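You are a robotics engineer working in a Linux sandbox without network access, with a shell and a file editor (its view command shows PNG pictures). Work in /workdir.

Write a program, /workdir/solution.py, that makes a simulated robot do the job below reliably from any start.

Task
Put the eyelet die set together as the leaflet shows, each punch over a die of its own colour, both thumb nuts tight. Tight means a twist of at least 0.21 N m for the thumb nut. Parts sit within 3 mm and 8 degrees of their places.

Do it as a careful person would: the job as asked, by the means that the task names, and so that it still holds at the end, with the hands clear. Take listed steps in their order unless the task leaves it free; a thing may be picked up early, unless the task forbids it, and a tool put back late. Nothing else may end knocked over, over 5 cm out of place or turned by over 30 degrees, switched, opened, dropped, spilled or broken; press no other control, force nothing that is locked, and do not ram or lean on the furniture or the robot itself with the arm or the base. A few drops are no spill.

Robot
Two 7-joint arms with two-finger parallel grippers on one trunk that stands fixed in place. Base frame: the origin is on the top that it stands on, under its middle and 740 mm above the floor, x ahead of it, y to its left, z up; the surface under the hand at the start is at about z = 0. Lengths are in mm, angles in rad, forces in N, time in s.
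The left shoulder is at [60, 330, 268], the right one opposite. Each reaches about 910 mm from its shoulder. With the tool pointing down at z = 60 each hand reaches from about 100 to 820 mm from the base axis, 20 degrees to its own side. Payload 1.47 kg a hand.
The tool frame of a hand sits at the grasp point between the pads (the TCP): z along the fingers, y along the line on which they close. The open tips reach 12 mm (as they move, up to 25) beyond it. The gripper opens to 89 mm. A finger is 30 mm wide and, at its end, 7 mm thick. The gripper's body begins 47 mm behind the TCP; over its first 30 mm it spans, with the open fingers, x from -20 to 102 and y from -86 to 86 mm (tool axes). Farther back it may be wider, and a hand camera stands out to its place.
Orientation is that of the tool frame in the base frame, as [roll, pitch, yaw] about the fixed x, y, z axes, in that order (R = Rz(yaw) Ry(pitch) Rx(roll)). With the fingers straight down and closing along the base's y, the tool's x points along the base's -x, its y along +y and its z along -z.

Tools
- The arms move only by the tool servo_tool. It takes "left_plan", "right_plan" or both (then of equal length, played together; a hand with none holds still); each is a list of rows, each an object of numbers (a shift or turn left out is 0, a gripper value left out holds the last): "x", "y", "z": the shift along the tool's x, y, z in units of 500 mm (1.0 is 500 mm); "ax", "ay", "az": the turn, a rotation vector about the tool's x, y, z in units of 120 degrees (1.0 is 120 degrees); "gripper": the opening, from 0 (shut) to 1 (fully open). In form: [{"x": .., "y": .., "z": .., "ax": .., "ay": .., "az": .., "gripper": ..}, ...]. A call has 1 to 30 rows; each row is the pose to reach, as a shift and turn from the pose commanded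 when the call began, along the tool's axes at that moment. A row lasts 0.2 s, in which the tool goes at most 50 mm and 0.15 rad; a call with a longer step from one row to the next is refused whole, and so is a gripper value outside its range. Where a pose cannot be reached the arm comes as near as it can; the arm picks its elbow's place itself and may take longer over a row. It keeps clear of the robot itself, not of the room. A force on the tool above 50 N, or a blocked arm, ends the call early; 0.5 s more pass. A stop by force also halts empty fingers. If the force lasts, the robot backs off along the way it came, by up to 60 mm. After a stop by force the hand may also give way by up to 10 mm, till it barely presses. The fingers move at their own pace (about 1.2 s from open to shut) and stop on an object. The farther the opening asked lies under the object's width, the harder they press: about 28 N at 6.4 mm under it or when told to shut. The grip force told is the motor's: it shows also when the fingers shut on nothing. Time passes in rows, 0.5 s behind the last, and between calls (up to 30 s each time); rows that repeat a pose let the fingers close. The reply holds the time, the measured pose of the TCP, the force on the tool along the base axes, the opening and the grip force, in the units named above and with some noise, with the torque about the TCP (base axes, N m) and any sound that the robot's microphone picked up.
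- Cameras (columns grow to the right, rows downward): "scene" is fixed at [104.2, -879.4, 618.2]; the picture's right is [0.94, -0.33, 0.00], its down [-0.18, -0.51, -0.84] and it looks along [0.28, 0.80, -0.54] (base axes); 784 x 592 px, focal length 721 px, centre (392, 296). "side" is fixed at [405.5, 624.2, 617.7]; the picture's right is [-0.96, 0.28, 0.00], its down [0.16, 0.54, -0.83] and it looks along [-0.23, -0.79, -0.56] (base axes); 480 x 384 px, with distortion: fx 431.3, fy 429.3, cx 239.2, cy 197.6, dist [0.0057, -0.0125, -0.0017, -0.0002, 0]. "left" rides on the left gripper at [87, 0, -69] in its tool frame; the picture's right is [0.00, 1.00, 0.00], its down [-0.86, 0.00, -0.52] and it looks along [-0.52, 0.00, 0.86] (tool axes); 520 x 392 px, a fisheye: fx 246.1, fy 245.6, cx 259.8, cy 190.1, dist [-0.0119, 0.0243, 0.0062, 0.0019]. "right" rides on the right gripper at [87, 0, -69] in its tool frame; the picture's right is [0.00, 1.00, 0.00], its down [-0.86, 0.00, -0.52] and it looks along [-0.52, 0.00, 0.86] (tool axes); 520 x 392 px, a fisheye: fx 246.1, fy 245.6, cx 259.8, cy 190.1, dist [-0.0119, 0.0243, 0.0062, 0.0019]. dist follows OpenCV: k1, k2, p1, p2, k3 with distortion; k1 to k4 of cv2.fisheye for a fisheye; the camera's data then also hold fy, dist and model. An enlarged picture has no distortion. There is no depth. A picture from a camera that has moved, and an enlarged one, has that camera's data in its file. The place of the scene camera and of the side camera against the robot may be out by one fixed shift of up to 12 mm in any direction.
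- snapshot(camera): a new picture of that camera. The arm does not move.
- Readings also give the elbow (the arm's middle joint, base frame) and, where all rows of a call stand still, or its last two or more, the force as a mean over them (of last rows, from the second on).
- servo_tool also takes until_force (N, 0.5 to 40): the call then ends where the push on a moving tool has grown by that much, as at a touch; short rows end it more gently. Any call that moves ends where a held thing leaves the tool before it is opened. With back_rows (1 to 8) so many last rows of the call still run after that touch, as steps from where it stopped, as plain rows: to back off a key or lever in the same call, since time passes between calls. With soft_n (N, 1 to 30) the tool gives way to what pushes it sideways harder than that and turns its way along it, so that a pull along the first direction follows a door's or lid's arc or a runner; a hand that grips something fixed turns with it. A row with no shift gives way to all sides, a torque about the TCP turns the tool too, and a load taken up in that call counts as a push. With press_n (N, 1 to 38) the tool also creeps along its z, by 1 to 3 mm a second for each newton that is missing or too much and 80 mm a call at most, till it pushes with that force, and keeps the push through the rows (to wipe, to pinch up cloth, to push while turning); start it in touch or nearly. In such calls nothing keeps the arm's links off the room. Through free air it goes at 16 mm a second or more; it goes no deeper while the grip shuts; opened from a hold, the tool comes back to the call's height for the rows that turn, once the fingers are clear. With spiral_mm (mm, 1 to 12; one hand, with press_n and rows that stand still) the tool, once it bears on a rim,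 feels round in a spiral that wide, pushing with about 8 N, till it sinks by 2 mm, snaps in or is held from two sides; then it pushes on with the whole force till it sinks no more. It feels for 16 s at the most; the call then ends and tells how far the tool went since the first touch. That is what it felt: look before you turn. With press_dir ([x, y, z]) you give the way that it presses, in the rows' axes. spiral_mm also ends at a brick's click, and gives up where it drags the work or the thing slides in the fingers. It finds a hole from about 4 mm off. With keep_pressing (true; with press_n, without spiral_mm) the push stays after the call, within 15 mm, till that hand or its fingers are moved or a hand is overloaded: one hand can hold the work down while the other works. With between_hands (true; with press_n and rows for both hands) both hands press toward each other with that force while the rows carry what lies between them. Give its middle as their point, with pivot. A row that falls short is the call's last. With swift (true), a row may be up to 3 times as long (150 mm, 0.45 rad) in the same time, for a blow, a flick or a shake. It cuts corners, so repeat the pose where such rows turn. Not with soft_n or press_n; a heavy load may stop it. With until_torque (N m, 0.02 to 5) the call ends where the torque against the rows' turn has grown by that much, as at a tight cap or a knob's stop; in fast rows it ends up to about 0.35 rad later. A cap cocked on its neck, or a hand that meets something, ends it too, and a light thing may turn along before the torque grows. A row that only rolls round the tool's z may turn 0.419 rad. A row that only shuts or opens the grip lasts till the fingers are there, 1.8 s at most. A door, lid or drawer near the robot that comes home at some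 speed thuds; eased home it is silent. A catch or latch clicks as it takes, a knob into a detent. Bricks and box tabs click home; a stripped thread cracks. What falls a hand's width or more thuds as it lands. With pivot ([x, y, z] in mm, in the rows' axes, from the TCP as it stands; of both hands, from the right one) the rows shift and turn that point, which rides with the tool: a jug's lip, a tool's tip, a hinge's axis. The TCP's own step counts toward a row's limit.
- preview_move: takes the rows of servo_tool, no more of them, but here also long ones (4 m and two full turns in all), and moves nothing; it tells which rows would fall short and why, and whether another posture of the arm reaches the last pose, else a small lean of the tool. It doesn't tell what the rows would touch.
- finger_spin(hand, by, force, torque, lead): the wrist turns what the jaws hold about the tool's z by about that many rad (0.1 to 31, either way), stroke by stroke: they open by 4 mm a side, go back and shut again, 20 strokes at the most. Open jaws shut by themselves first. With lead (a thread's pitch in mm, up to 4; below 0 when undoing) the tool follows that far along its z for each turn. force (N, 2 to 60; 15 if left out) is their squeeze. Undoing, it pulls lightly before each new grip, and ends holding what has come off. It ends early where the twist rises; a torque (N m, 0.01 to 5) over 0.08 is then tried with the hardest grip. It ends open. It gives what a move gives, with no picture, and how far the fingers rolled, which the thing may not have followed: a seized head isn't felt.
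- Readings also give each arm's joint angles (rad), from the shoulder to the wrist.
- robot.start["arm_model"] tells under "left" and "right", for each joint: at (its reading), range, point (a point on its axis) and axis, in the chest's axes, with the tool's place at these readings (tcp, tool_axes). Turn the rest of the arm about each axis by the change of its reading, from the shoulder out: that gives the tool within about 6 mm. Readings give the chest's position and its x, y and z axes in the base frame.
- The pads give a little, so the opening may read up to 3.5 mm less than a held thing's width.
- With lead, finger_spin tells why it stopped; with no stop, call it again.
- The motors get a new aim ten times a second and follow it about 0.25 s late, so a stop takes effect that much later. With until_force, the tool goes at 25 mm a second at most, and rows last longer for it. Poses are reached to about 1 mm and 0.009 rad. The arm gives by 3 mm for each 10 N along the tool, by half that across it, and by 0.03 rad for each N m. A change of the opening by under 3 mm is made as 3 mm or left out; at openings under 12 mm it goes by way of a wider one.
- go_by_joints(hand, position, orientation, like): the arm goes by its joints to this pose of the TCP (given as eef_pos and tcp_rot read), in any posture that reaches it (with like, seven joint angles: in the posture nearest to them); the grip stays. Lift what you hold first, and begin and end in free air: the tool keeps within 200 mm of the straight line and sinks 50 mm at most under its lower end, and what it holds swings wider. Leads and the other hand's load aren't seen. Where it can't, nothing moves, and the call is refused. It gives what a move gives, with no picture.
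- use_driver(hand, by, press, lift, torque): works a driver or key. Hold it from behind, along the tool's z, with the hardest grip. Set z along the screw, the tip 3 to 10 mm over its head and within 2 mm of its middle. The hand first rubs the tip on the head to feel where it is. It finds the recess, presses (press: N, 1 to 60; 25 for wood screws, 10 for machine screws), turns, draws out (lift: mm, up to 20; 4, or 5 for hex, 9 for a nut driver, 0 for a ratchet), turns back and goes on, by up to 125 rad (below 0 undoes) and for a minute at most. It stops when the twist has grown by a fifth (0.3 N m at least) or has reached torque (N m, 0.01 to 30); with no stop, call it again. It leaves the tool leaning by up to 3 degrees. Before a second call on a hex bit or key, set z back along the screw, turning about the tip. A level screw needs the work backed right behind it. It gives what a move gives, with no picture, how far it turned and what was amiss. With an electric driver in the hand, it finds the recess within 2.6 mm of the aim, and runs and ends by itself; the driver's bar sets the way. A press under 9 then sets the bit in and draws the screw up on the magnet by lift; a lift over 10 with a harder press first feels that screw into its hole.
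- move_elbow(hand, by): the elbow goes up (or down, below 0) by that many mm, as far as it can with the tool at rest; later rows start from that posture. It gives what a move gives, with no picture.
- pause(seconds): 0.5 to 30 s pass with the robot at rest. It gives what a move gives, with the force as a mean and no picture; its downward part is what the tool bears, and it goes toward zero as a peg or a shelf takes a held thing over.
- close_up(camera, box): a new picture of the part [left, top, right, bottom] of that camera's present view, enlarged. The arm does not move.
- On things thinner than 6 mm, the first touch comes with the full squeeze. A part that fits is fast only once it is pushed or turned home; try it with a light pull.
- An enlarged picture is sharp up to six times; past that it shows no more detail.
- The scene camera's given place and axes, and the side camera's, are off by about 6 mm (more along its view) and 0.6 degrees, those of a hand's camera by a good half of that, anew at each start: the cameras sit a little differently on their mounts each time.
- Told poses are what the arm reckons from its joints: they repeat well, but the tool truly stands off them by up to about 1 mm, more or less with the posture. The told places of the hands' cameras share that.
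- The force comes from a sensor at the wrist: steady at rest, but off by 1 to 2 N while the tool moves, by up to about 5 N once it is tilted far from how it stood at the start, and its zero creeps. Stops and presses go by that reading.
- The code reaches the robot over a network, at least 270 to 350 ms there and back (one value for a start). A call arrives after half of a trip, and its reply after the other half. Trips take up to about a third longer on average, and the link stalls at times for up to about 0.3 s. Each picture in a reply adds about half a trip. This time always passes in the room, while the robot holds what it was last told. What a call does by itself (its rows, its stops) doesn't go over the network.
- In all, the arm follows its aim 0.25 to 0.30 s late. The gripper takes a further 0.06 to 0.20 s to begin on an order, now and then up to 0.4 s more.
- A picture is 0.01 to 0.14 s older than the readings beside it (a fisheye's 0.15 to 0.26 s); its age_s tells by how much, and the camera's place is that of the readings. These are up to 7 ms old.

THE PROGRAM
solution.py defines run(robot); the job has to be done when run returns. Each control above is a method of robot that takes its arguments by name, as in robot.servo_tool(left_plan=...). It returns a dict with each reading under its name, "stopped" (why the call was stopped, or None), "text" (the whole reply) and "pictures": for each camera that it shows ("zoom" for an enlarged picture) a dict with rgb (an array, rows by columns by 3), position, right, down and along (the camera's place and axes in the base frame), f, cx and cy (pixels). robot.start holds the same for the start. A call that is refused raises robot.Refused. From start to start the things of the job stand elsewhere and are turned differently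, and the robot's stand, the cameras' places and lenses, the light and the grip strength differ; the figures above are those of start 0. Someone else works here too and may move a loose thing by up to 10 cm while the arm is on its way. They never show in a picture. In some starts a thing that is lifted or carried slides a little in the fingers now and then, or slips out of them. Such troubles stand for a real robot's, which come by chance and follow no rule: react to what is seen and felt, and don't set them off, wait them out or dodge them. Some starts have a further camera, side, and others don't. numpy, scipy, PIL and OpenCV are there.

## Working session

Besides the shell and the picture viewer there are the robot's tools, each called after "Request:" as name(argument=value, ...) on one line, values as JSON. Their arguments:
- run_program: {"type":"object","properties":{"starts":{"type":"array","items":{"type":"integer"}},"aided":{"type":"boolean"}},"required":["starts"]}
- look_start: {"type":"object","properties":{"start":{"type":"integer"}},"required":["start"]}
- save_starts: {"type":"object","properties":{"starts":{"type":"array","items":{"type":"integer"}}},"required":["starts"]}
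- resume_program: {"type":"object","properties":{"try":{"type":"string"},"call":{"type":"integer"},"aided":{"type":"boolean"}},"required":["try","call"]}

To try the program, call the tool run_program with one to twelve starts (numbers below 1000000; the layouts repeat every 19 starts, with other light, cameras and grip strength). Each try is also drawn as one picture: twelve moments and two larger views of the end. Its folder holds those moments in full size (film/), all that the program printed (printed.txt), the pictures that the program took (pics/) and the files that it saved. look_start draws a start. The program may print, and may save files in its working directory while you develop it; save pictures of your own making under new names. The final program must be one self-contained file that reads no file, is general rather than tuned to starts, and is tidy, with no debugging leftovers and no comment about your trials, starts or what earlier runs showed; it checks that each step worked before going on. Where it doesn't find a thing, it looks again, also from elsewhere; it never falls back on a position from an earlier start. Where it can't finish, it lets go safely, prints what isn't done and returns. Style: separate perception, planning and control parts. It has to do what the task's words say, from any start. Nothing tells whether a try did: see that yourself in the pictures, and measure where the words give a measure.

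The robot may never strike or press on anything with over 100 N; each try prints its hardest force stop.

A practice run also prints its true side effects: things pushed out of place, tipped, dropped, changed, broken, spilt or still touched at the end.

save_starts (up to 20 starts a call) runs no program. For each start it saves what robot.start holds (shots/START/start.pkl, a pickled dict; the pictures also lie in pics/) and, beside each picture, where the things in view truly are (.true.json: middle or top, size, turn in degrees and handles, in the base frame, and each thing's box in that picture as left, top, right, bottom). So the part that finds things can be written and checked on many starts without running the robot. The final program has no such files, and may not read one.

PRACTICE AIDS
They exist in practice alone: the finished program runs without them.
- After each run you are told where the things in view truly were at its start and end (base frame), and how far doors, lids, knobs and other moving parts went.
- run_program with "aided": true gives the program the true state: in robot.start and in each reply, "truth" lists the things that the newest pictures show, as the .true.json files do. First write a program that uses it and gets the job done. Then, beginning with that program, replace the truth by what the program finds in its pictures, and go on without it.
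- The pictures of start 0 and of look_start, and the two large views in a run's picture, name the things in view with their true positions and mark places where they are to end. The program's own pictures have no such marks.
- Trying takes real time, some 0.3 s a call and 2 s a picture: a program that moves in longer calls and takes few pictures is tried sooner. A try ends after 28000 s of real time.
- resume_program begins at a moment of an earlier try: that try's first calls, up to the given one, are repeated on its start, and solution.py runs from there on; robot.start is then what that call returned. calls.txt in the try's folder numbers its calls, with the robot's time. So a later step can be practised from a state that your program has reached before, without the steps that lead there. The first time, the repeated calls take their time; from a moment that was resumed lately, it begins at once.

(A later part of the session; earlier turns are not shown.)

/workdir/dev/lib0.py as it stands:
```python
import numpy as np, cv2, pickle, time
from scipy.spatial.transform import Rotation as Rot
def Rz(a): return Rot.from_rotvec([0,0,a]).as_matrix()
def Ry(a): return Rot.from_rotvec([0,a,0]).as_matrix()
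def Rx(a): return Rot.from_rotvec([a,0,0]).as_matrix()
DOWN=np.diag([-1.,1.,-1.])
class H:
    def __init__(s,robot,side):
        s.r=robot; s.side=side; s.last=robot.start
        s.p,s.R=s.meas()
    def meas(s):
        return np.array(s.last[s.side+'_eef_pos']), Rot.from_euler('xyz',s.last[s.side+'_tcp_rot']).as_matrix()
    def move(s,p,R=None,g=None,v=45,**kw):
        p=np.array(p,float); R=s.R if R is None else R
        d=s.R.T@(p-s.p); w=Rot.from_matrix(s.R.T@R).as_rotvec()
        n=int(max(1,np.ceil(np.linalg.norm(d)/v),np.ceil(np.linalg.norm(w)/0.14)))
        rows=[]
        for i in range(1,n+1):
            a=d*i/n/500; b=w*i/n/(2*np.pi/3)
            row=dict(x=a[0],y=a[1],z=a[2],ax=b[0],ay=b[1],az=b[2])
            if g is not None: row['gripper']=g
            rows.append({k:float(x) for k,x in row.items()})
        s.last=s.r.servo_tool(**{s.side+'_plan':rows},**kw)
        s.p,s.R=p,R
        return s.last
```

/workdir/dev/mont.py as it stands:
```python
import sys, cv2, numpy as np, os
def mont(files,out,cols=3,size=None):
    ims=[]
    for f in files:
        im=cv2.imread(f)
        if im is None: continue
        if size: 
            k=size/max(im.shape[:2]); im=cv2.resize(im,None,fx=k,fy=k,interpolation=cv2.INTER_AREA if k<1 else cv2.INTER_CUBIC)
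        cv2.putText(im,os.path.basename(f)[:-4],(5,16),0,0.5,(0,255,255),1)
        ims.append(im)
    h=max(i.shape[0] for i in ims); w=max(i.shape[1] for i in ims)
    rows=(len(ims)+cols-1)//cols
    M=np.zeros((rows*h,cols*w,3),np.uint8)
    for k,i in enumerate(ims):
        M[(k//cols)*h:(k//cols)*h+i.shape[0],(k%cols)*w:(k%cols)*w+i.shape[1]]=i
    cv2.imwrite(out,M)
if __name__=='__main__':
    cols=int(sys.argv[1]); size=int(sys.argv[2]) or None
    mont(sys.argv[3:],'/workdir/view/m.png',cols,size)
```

View /workdir/view/m.png

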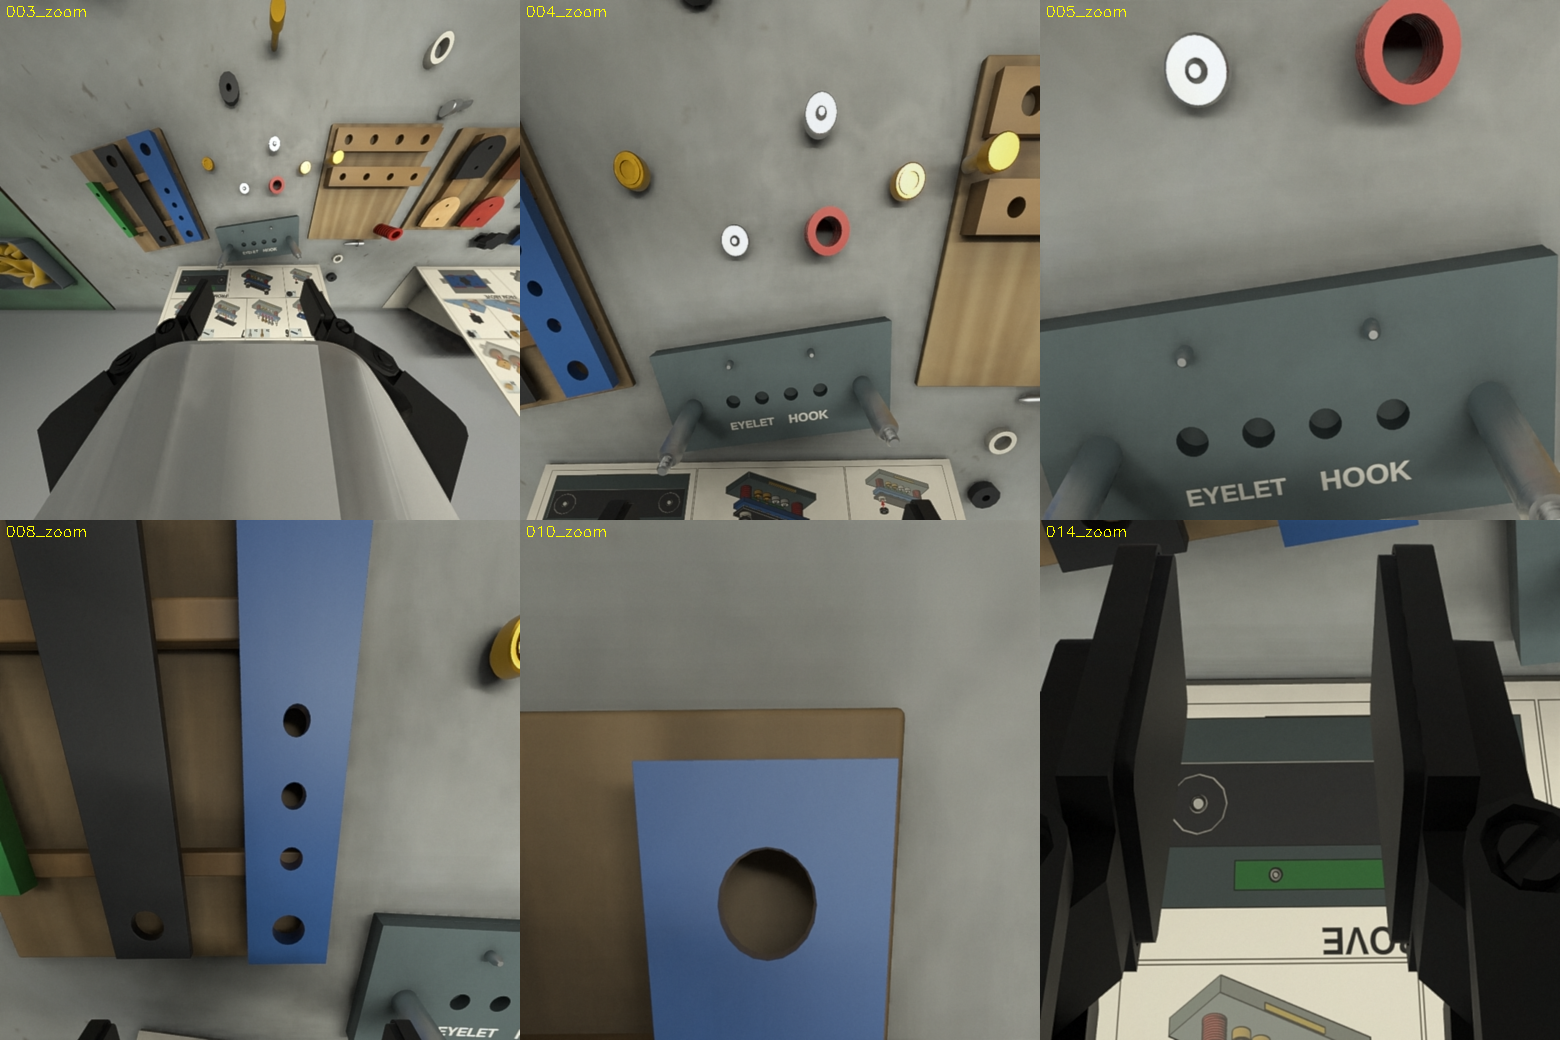

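```bash
cd /workdir; cat >> dev/lib0.py <<'EOF'
def proj(c,P):
    d=np.asarray(P,float)-c['position']
    x,y,z=d@c['right'],d@c['down'],d@c['along']
    if c.get('model')=='fisheye':
        r=np.hypot(x,y); th=np.arctan2(r,z); k=c['dist']
        t=th*(1+k[0]*th**2+k[1]*th**4+k[2]*th**6+k[3]*th**8)/np.maximum(r,1e-9)
        return np.stack([c['cx']+c['f']*x*t,c['cy']+c['fy']*y*t],-1)
    return np.stack([c['cx']+c['f']*x/z,c['cy']+c['f']*y/z],-1)
def zoom_at(robot,h,P,half):
    c=dict(robot.start['pictures'][h.side])
    p,R=h.meas()
    c['position']=p+R@[87,0,-69]; c['right']=R@[0,1,0]; c['down']=R@[-0.856,0,-0.517]; c['along']=R@[-0.517,0,0.856]
    u=proj(c,P); s=half*246/np.linalg.norm(np.array(P)-c['position'])
    b=[max(0,u[0]-s),max(0,u[1]-s),min(520,u[0]+s),min(392,u[1]+s)]
    return robot.close_up(camera=h.side,box=[float(x) for x in b])
def zoom_scene(robot,P,half,cam='scene'):
    c=robot.start['pictures'][cam]
    u=proj(c,P); s=half*c['f']/np.linalg.norm(np.array(P)-c['position'])
    H_,W_=c['rgb'].shape[:2]
    b=[max(0,u[0]-s),max(0,u[1]-s*.75),min(W_,u[0]+s),min(H_,u[1]+s*.75)]
    return robot.close_up(camera=cam,box=[float(x) for x in b])
EOF
cat dev/lib0.py > solution.py; cat >> solution.py <<'EOF'
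def run(robot):
    h=H(robot,'right')
    c=robot.start['pictures']['scene']
    log=[]
    z=np.array(c['down']); z/=np.linalg.norm(z)
    x=-np.array(c['right']); x-=z*(x@z); x/=np.linalg.norm(x)
    R0=np.stack([x,np.cross(z,x),z],1)
    P=np.array(c['position'])+800*np.array(c['along'])
    P=P+np.array([0,0,10])
    def shot(tag,half=200,back=70):
        p,R=h.meas()
        r=zoom_scene(robot,p-R[:,2]*back,half)
        log.append((tag,{k:v for k,v in h.last.items() if k!='pictures'},r['pictures']['zoom']))
        print(tag,h.last['stopped'],h.last['right_finger_gap'],h.last['right_joint angles'])
    for a in [0,np.pi/2,np.pi]:
        h.move(P,R0@Rz(a),g=1); h.move(P,R0@Rz(a),g=1)
        shot(f'{a:.1f} open'); shot(f'{a:.1f} open',90,35)
        if a==np.pi/2:
            for g in [0.7,0.5,0.3,0.15,0]:
                h.move(P,g=g); shot(f'{a:.1f} {g}',90,35)
        else:
            h.move(P,g=0.25); shot(f'{a:.1f} 0.25',90,35)
    h.move([370,-120,330],DOWN@Rz(np.pi/2),g=1)
    h.move([370,-120,330],DOWN,g=1)
    pickle.dump(log,open('log.pkl','wb'))
EOF
```

```text
(no output)
```

Request:
run_program(starts=[0])

```text
start 0: the program ran to its end; ended at 38 s after 28 calls; force stops 0; side effects: none; picture: runs/004_start0/film.png
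truly, at the start (base frame, mm): die shoe middle [450.0, -140.0, 60.0], turned 98.0 degrees; eyelet die middle [334.0, -169.0, 13.0], turned 76.0 degrees; eyelet punch middle [460.0, 109.0, 7.0], turned -173.0 degrees; eyelet die middle [267.0, -112.0, 13.0], turned -117.0 degrees; eyelet punch middle [218.0, 187.0, 7.0], turned 11.0 degrees; hook die middle [300.0, -52.0, 11.0], turned 175.0 degrees; hook punch middle [159.0, -117.0, 22.0], turned 124.0 degrees; hook die middle [295.0, -235.0, 11.0], turned -29.0 degrees; hook punch middle [290.0, -11.0, 31.0], turned -87.0 degrees; die spring middle [420.0, 157.0, 31.0], turned 75.0 degrees; nylon collar middle [507.0, 84.0, 5.0], turned 79.0 degrees; die spring middle [329.0, -106.0, 22.0], turned 6.0 degrees; nylon collar middle [166.0, 116.0, 5.0], turned -137.0 degrees; punch holder middle [351.0, -315.0, 28.0], turned -168.0 degrees; striker plate middle [366.0, -388.0, 25.0], turned -168.0 degrees; edge fence middle [378.0, -449.0, 29.0], turned -168.0 degrees
truly, at the end (base frame, mm): die shoe middle [450.0, -140.0, 60.0], turned 98.0 degrees; eyelet die middle [334.0, -169.0, 13.0], turned 76.0 degrees; eyelet punch middle [460.0, 109.0, 7.0], turned -173.0 degrees; eyelet die middle [267.0, -112.0, 13.0], turned -117.0 degrees; eyelet punch middle [218.0, 187.0, 7.0], turned 11.0 degrees; hook die middle [300.0, -52.0, 11.0], turned 175.0 degrees; hook punch middle [159.0, -117.0, 22.0], turned 124.0 degrees; hook die middle [295.0, -235.0, 11.0], turned -29.0 degrees; hook punch middle [290.0, -11.0, 31.0], turned -87.0 degrees; die spring middle [420.0, 157.0, 31.0], turned 75.0 degrees; nylon collar middle [507.0, 84.0, 5.0], turned 79.0 degrees; die spring middle [329.0, -106.0, 22.0], turned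 6.0 degrees; nylon collar middle [166.0, 116.0, 5.0], turned -137.0 degrees; punch holder middle [351.0, -315.0, 28.0], turned -168.0 degrees; striker plate middle [366.0, -388.0, 25.0], turned -168.0 degrees; edge fence middle [378.0, -449.0, 29.0], turned -168.0 degrees
0.0 open None 88.7 [0.843, -0.246, -0.236, 2.389, -0.374, 1.484, -2.049]
0.0 open None 88.7 [0.843, -0.246, -0.236, 2.389, -0.374, 1.484, -2.049]
0.0 0.25 None 22.4 [0.843, -0.246, -0.236, 2.389, -0.374, 1.484, -2.049]
1.6 open None 88.7 [0.672, -0.239, -0.08, 2.391, -0.342, 1.471, -0.515]
1.6 open None 88.7 [0.672, -0.239, -0.08, 2.391, -0.342, 1.471, -0.515]
1.6 0.7 None 61.9 [0.672, -0.239, -0.08, 2.391, -0.342, 1.471, -0.515]
1.6 0.5 None 44.9 [0.672, -0.239, -0.08, 2.391, -0.342, 1.471, -0.515]
1.6 0.3 None 26.9 [0.672, -0.239, -0.08, 2.391, -0.342, 1.471, -0.515]
1.6 0.15 None 12.9 [0.672, -0.239, -0.08, 2.391, -0.342, 1.471, -0.515]
1.6 0 None 0.0 [0.672, -0.239, -0.08, 2.391, -0.342, 1.471, -0.515]
3.1 open None 88.7 [0.564, -0.241, 0.023, 2.395, -0.325, 1.463, 1.04]
3.1 open None 88.7 [0.564, -0.241, 0.023, 2.395, -0.325, 1.463, 1.04]
3.1 0.25 None 22.4 [0.564, -0.241, 0.023, 2.395, -0.325, 1.463, 1.04]
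```

```bash
cd /workdir; cat > /tmp/g.py <<'EOF'
import sys; sys.path.insert(0,'dev')
from lib0 import *
log=pickle.load(open('runs/004_start0/log.pkl','rb'))
ims=[]
for tag,r,c in log:
    p=np.array(r['right_eef_pos']); R=Rot.from_euler('xyz',r['right_tcp_rot']).as_matrix()
    big = c['f']<2000
    # rectify on plane through TCP spanned by tool z and the tool axis across the view
    ax=0 if abs(R[:,0]@c['right'])>0.7 else 1
    if big: s=3; us=np.arange(-130,130,1/s); vs=np.arange(-215,35,1/s); st=20
    else: s=5; us=np.arange(-78,78,1/s); vs=np.arange(-100,35,1/s); st=10
    U,V=np.meshgrid(us,vs)
    P=p+U[...,None]*R[:,ax]+V[...,None]*R[:,2]
    uv=proj(c,P).astype(np.float32)-0.5
    im=cv2.remap(c['rgb'][:,:,::-1],uv[...,0],uv[...,1],cv2.INTER_CUBIC)
    im=(255*(im/255.)**0.6).astype(np.uint8)
    ov=im.copy()
    for u in range(-120,121,st):
        x=int((u-us[0])*s); cv2.line(ov,(x,0),(x,im.shape[0]),(0,255,255) if u==0 else (255,255,0),1); cv2.putText(im,str(u),(x+2,12),0,0.4,(0,0,255),1);cv2.putText(ov,str(u),(x+2,12),0,0.4,(0,0,255),1)
    for v in range(-200,31,st):
        y=int((v-vs[0])*s); cv2.line(ov,(0,y),(im.shape[1],y),(0,255,255) if v==0 else (255,255,0),1); cv2.putText(im,str(v),(2,y-2),0,0.4,(0,0,255),1); cv2.putText(ov,str(v),(2,y-2),0,0.4,(0,0,255),1)
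    im=cv2.addWeighted(im,0.65,ov,0.35,0)
    cv2.imwrite(f'view/g{len(ims):02d}.png',im); ims.append(im)
EOF
python3 /tmp/g.py; python3 dev/mont.py 2 0 view/g00.png view/g03.png view/g10.png view/g02.png; cp view/m.png view/m1.png; python3 dev/mont.py 2 0 view/g04.png view/g06.png view/g07.png view/g09.png
```

```text
(no output)
```

View /workdir/view/m1.png

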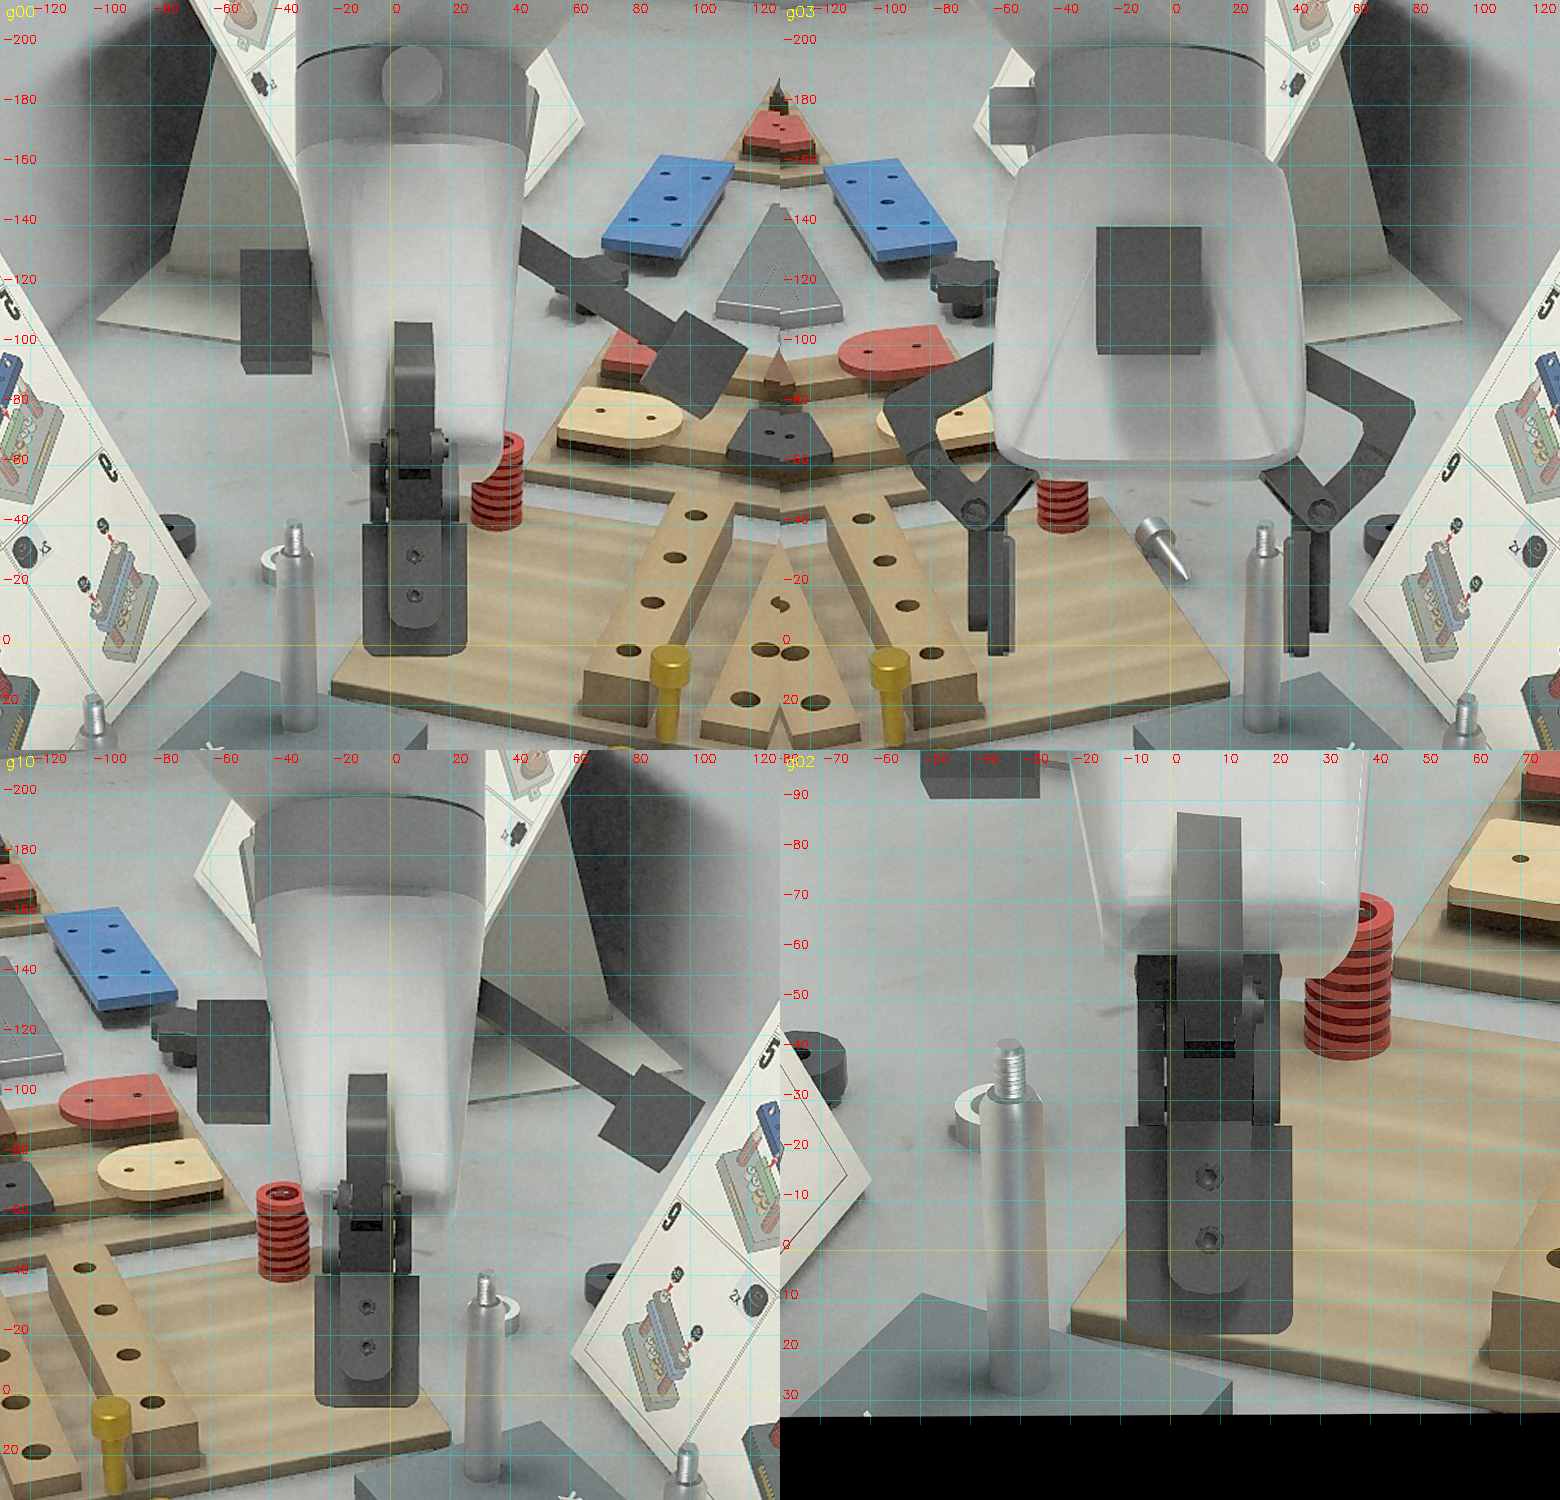

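View /workdir/view/m.png

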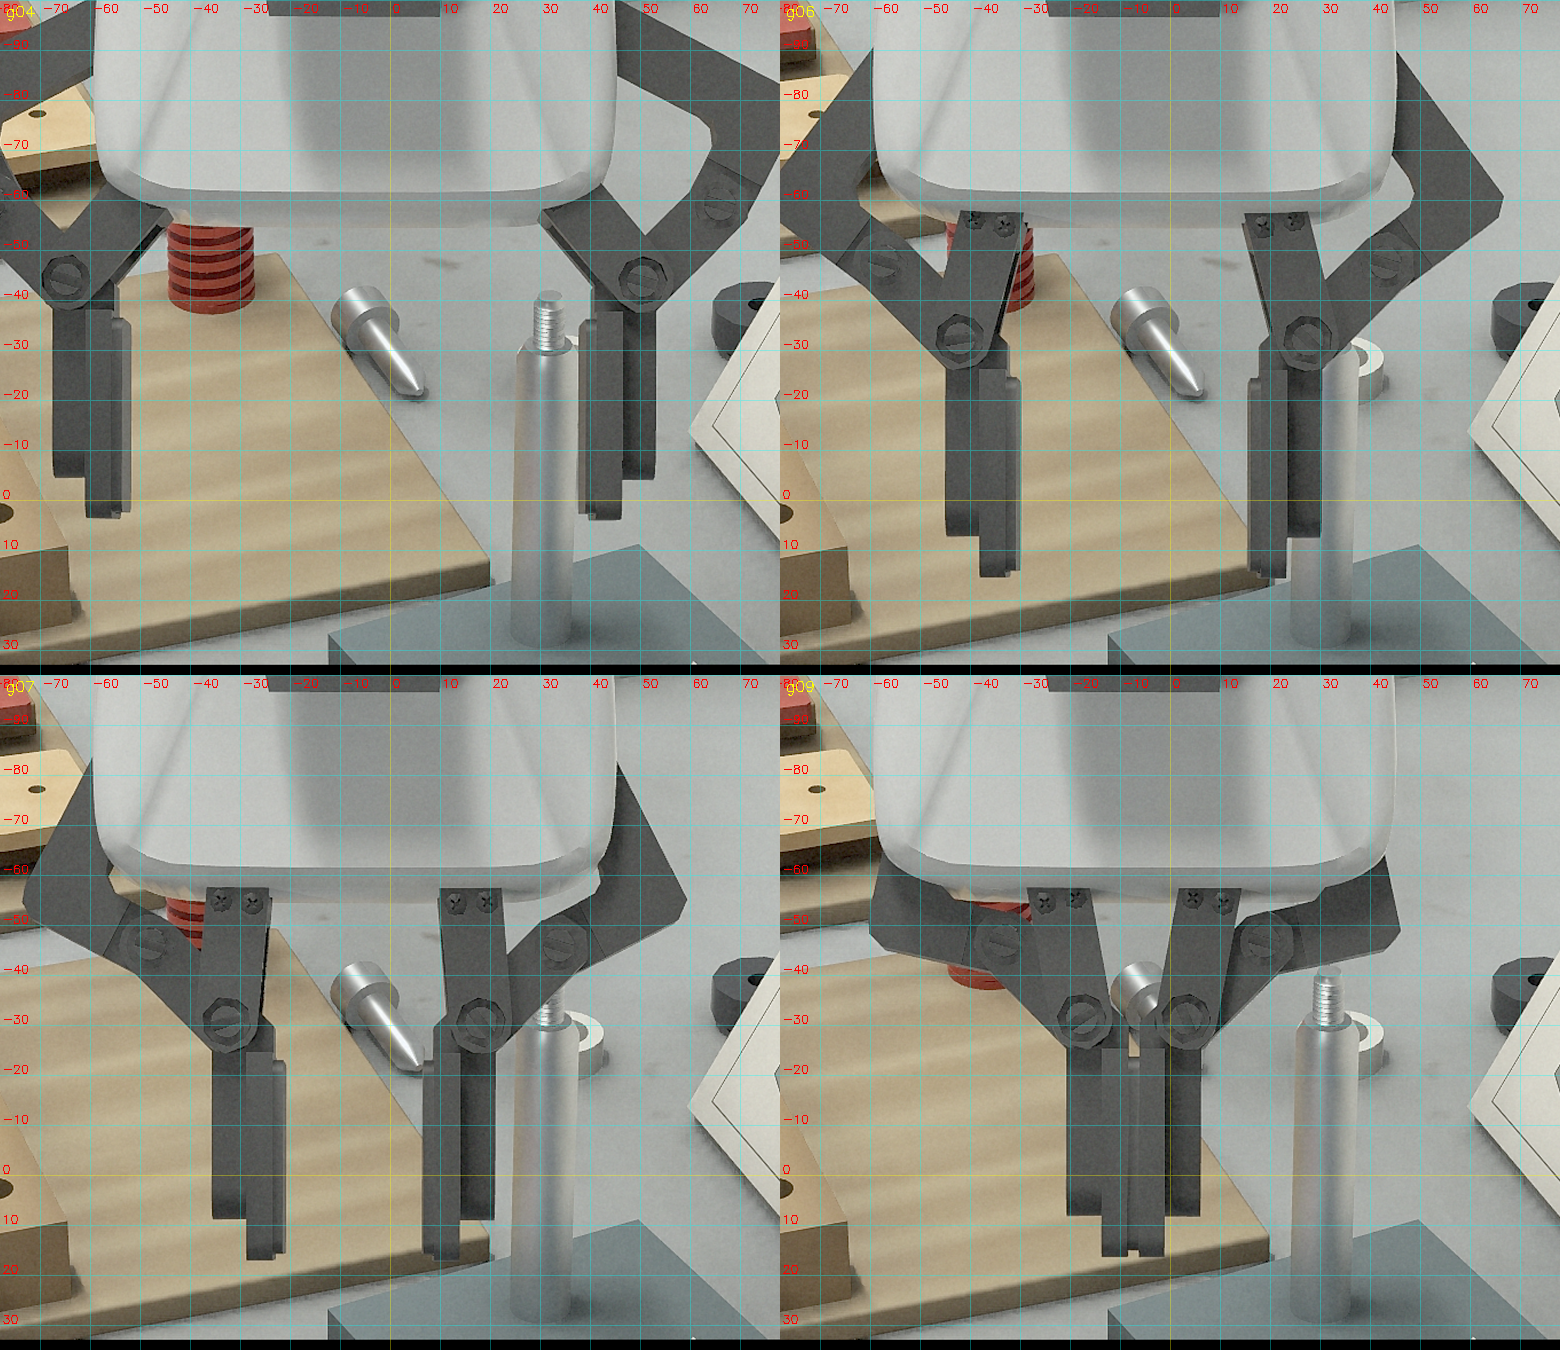

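```bash
cd /workdir; cat >> dev/lib0.py <<'EOF'
def both(robot,hs,ps,Rs,v=45):
    plans={}
    n=1
    dw=[]
    for h,p,R in zip(hs,ps,Rs):
        d=h.R.T@(np.array(p,float)-h.p); w=Rot.from_matrix(h.R.T@R).as_rotvec(); dw.append((d,w))
        n=int(max(n,np.ceil(np.linalg.norm(d)/v),np.ceil(np.linalg.norm(w)/0.14)))
    for h,p,R,(d,w) in zip(hs,ps,Rs,dw):
        rows=[]
        for i in list(range(1,n+1))+[n]:
            a=d*i/n/500; b=w*i/n/(2*np.pi/3)
            rows.append({k:float(x) for k,x in dict(x=a[0],y=a[1],z=a[2],ax=b[0],ay=b[1],az=b[2]).items()})
        plans[h.side+'_plan']=rows; h.p,h.R=np.array(p,float),R
    r=robot.servo_tool(**plans)
    for h in hs: h.last=r
    return r
CAM=np.array([87.,0,-69])
EOF
cat dev/lib0.py > solution.py; cat >> solution.py <<'EOF'
def run(robot):
    R_,L_=H(robot,'right'),H(robot,'left')
    log=[]
    def keep(h,r,tag):
        pic=list(r['pictures'].values())[0]
        log.append(dict(tag=tag,side=h.side,read={k:v for k,v in h.last.items() if k not in('pictures','text','truth','arm_model')},pic=pic))
    R=Ry(np.radians(15))@DOWN
    for x,yr,yl in [(430,-170,280),(430,-400,60),(220,-400,60),(220,-170,280)]:
        xr=x if (x>300 or yr>-300) else 260
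        xl=x if (x>300 or yl<200) else 260
        r=both(robot,[R_,L_],[np.array([xr,yr,370])-R@CAM,np.array([xl,yl,370])-R@CAM],[R,R])
        print(r['stopped'],r['right_eef_pos'],R_.p.round(),r['left_eef_pos'],L_.p.round(),r['right_joint angles'],r['left_joint angles'])
        for h in (R_,L_):
            keep(h,robot.snapshot(camera=h.side),'fish')
            keep(h,robot.close_up(camera=h.side,box=[150,20,370,235]),'survey')
    pickle.dump(dict(log=log,start=robot.start),open('log.pkl','wb'))
EOF
```

```text
(no output)
```

Request:
run_program(starts=[1,7,15])

```text
start 1: the program ran to its end; ended at 17 s after 20 calls; force stops 0; side effects: none; picture: runs/005_start1/film.png
truly, at the start (base frame, mm): die shoe middle [310.0, -188.0, 60.0], turned -84.0 degrees; eyelet die middle [80.0, 25.0, 13.0], turned -100.0 degrees; eyelet punch middle [368.0, 31.0, 16.0], turned 175.0 degrees; eyelet die middle [105.0, -18.0, 13.0], turned 99.0 degrees; eyelet punch middle [346.0, 75.0, 16.0], turned -4.0 degrees; hook die middle [285.0, 81.0, 20.0], turned -12.0 degrees; hook punch middle [208.0, -237.0, 22.0], turned 142.0 degrees; hook die middle [111.0, -75.0, 11.0], turned -23.0 degrees; hook punch middle [173.0, 150.0, 22.0], turned -148.0 degrees; die spring middle [207.0, -95.0, 22.0], turned 24.0 degrees; nylon collar middle [338.0, 133.0, 11.0], turned 109.0 degrees; die spring middle [506.0, 38.0, 22.0], turned 163.0 degrees; nylon collar middle [442.0, -234.0, 5.0], turned 131.0 degrees; punch holder middle [344.0, -386.0, 28.0], turned 180.0 degrees; striker plate middle [344.0, -460.0, 25.0], turned 180.0 degrees; edge fence middle [343.0, -522.0, 29.0], turned 180.0 degrees
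truly, at the end (base frame, mm): die shoe middle [310.0, -188.0, 60.0], turned -84.0 degrees; eyelet die middle [80.0, 25.0, 13.0], turned -100.0 degrees; eyelet punch middle [368.0, 31.0, 16.0], turned 175.0 degrees; eyelet die middle [105.0, -18.0, 13.0], turned 99.0 degrees; eyelet punch middle [346.0, 75.0, 16.0], turned -4.0 degrees; hook die middle [285.0, 81.0, 20.0], turned -12.0 degrees; hook punch middle [208.0, -237.0, 22.0], turned 142.0 degrees; hook die middle [111.0, -75.0, 11.0], turned -23.0 degrees; hook punch middle [173.0, 150.0, 22.0], turned -148.0 degrees; die spring middle [207.0, -95.0, 22.0], turned 24.0 degrees; nylon collar middle [338.0, 133.0, 11.0], turned 109.0 degrees; die spring middle [506.0, 38.0, 22.0], turned 163.0 degrees; nylon collar middle [442.0, -234.0, 5.0], turned 131.0 degrees; punch holder middle [344.0, -386.0, 28.0], turned 180.0 degrees; striker plate middle [344.0, -460.0, 25.0], turned 180.0 degrees; edge fence middle [343.0, -522.0, 29.0], turned 180.0 degrees
None [496.4, -170.1, 281.2] [ 496. -170.  281.] [496.2, 279.6, 280.0] [496. 280. 281.] [2.398, -0.412, -1.861, 1.651, -0.26, 1.597, -2.562] [0.368, 0.093, -0.281, 1.754, 0.047, 1.56, -3.063]
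None [495.2, -401.2, 281.1] [ 496. -400.  281.] [496.3, 59.2, 281.6] [496.  60. 281.] [1.761, -0.586, -1.555, 1.716, -0.518, 1.707, -2.857] [0.513, 0.325, -0.021, 1.445, 0.127, 1.6, -2.66]
None [325.8, -400.4, 280.9] [ 326. -400.  281.] [286.4, 59.7, 280.4] [286.  60. 281.] [1.063, -0.915, -0.869, 2.262, -0.541, 1.808, -2.695] [0.637, -0.274, 0.105, 2.152, 0.201, 1.459, -2.449]
None [285.4, -169.9, 280.6] [ 286. -170.  281.] [326.4, 280.1, 280.4] [326. 280. 281.] [1.328, -0.656, -0.63, 2.332, -0.178, 1.55, -2.285] [0.44, -0.504, -0.234, 2.318, -0.047, 1.567, -2.885]

start 7: the program ran to its end; ended at 18 s after 20 calls; force stops 0; side effects: none; picture: runs/005_start7/film.png
truly, at the start (base frame, mm): die shoe middle [347.0, -116.0, 60.0], turned -85.0 degrees; eyelet die middle [440.0, -19.0, 13.0], turned -31.0 degrees; eyelet punch middle [242.0, -21.0, 7.0], turned -137.0 degrees; eyelet die middle [413.0, 92.0, 22.0], turned 56.0 degrees; eyelet punch middle [455.0, 142.0, 12.0], turned -70.0 degrees; hook die middle [169.0, 16.0, 11.0], turned 64.0 degrees; hook punch middle [296.0, 14.0, 22.0], turned 91.0 degrees; hook die middle [174.0, 159.0, 11.0], turned -23.0 degrees; hook punch middle [493.0, -59.0, 22.0], turned -43.0 degrees; die spring middle [134.0, 213.0, 22.0], turned -110.0 degrees; nylon collar middle [555.0, 189.0, 5.0], turned -64.0 degrees; die spring middle [478.0, 218.0, 13.0], turned -89.0 degrees; nylon collar middle [385.0, 226.0, 14.0], turned 64.0 degrees; punch holder middle [280.0, -305.0, 28.0], turned 165.0 degrees; striker plate middle [261.0, -376.0, 25.0], turned 165.0 degrees; edge fence middle [245.0, -436.0, 29.0], turned 165.0 degrees
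truly, at the end (base frame, mm): die shoe middle [347.0, -116.0, 60.0], turned -85.0 degrees; eyelet die middle [440.0, -19.0, 13.0], turned -31.0 degrees; eyelet punch middle [242.0, -21.0, 7.0], turned -137.0 degrees; eyelet die middle [413.0, 92.0, 22.0], turned 56.0 degrees; eyelet punch middle [455.0, 142.0, 12.0], turned -70.0 degrees; hook die middle [169.0, 16.0, 11.0], turned 64.0 degrees; hook punch middle [296.0, 14.0, 22.0], turned 91.0 degrees; hook die middle [174.0, 159.0, 11.0], turned -23.0 degrees; hook punch middle [493.0, -59.0, 22.0], turned -43.0 degrees; die spring middle [134.0, 213.0, 22.0], turned -110.0 degrees; nylon collar middle [555.0, 189.0, 5.0], turned -64.0 degrees; die spring middle [478.0, 218.0, 13.0], turned -89.0 degrees; nylon collar middle [385.0, 226.0, 14.0], turned 64.0 degrees; punch holder middle [280.0, -305.0, 28.0], turned 165.0 degrees; striker plate middle [261.0, -376.0, 25.0], turned 165.0 degrees; edge fence middle [245.0, -436.0, 29.0], turned 165.0 degrees
None [496.9, -170.3, 280.7] [ 496. -170.  281.] [496.0, 280.2, 280.6] [496. 280. 281.] [0.991, 0.229, -0.773, 1.646, 0.213, 1.592, -2.955] [0.272, 0.089, -0.18, 1.752, 0.035, 1.562, -3.051]
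None [496.0, -400.8, 281.2] [ 496. -400.  281.] [495.6, 59.8, 280.0] [496.  60. 281.] [-1.297, 0.304, 1.319, 1.73, -0.279, 1.607, -3.063] [0.494, 0.325, 0.002, 1.45, 0.12, 1.6, -2.655]
None [326.1, -400.5, 281.4] [ 326. -400.  281.] [285.3, 59.9, 280.3] [286.  60. 281.] [-2.145, 0.852, 2.295, 2.265, -0.503, 1.775, -2.749] [0.621, -0.274, 0.119, 2.152, 0.206, 1.463, -2.45]
None [286.6, -170.0, 280.3] [ 286. -170.  281.] [325.8, 280.9, 280.4] [326. 280. 281.] [-1.906, 0.613, 2.571, 2.328, -0.133, 1.541, -2.342] [0.417, -0.501, -0.216, 2.318, -0.044, 1.571, -2.894]

start 15: the program ran to its end; ended at 20 s after 20 calls; force stops 0; side effects: none; picture: runs/005_start15/film.png
truly, at the start (base frame, mm): die shoe middle [280.0, -218.0, 60.0], turned -94.0 degrees; eyelet die middle [192.0, 116.0, 13.0], turned -106.0 degrees; eyelet punch middle [294.0, 142.0, 7.0], turned -83.0 degrees; eyelet die middle [454.0, -106.0, 13.0], turned 93.0 degrees; eyelet punch middle [513.0, 55.0, 7.0], turned -120.0 degrees; hook die middle [105.0, -114.0, 11.0], turned 170.0 degrees; hook punch middle [174.0, 16.0, 22.0], turned 65.0 degrees; hook die middle [379.0, -109.0, 11.0], turned 88.0 degrees; hook punch middle [331.0, 149.0, 12.0], turned 55.0 degrees; die spring middle [463.0, -178.0, 22.0], turned -100.0 degrees; nylon collar middle [135.0, -178.0, 5.0], turned 6.0 degrees; die spring middle [422.0, 122.0, 31.0], turned -165.0 degrees; nylon collar middle [186.0, 61.0, 5.0], turned -14.0 degrees; punch holder middle [274.0, -406.0, 28.0], turned 176.0 degrees; striker plate middle [268.0, -480.0, 25.0], turned 176.0 degrees; edge fence middle [264.0, -542.0, 29.0], turned 176.0 degrees
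truly, at the end (base frame, mm): die shoe middle [280.0, -218.0, 60.0], turned -94.0 degrees; eyelet die middle [192.0, 116.0, 13.0], turned -106.0 degrees; eyelet punch middle [294.0, 142.0, 7.0], turned -83.0 degrees; eyelet die middle [454.0, -106.0, 13.0], turned 93.0 degrees; eyelet punch middle [513.0, 55.0, 7.0], turned -120.0 degrees; hook die middle [105.0, -114.0, 11.0], turned 170.0 degrees; hook punch middle [174.0, 16.0, 22.0], turned 65.0 degrees; hook die middle [379.0, -109.0, 11.0], turned 88.0 degrees; hook punch middle [331.0, 149.0, 12.0], turned 55.0 degrees; die spring middle [463.0, -178.0, 22.0], turned -100.0 degrees; nylon collar middle [135.0, -178.0, 5.0], turned 6.0 degrees; die spring middle [422.0, 122.0, 31.0], turned -165.0 degrees; nylon collar middle [186.0, 61.0, 5.0], turned -14.0 degrees; punch holder middle [274.0, -406.0, 28.0], turned 176.0 degrees; striker plate middle [268.0, -480.0, 25.0], turned 176.0 degrees; edge fence middle [264.0, -542.0, 29.0], turned 176.0 degrees
None [496.3, -169.6, 280.4] [ 496. -170.  281.] [496.2, 280.6, 280.6] [496. 280. 281.] [-1.73, -0.571, 1.696, 1.621, 0.545, 1.721, 3.065] [0.29, 0.087, -0.199, 1.756, 0.038, 1.557, -3.06]
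None [496.4, -400.1, 280.6] [ 496. -400.  281.] [496.3, 61.2, 280.8] [496.  60. 281.] [-2.049, -0.59, 1.564, 1.717, 0.456, 1.676, 2.58] [0.497, 0.319, -0.003, 1.454, 0.122, 1.597, -2.66]
None [326.6, -399.5, 280.7] [ 326. -400.  281.] [286.6, 59.5, 280.7] [286.  60. 281.] [-1.381, -0.831, 0.841, 2.281, 0.401, 1.691, 2.36] [0.607, -0.272, 0.129, 2.149, 0.208, 1.463, -2.456]
None [286.3, -169.2, 280.7] [ 286. -170.  281.] [326.5, 280.0, 280.6] [326. 280. 281.] [-1.028, -1.194, 0.89, 2.234, 0.738, 2.053, 2.761] [0.452, -0.504, -0.243, 2.318, -0.051, 1.569, -2.882]
```

```bash
cd /workdir; ls runs; python3 dev/mont.py 4 450 runs/*_start7/pics/0*_zoom.png
```

```text
002_start0
003_start0
004_start0
005_start1
005_start15
005_start7
```

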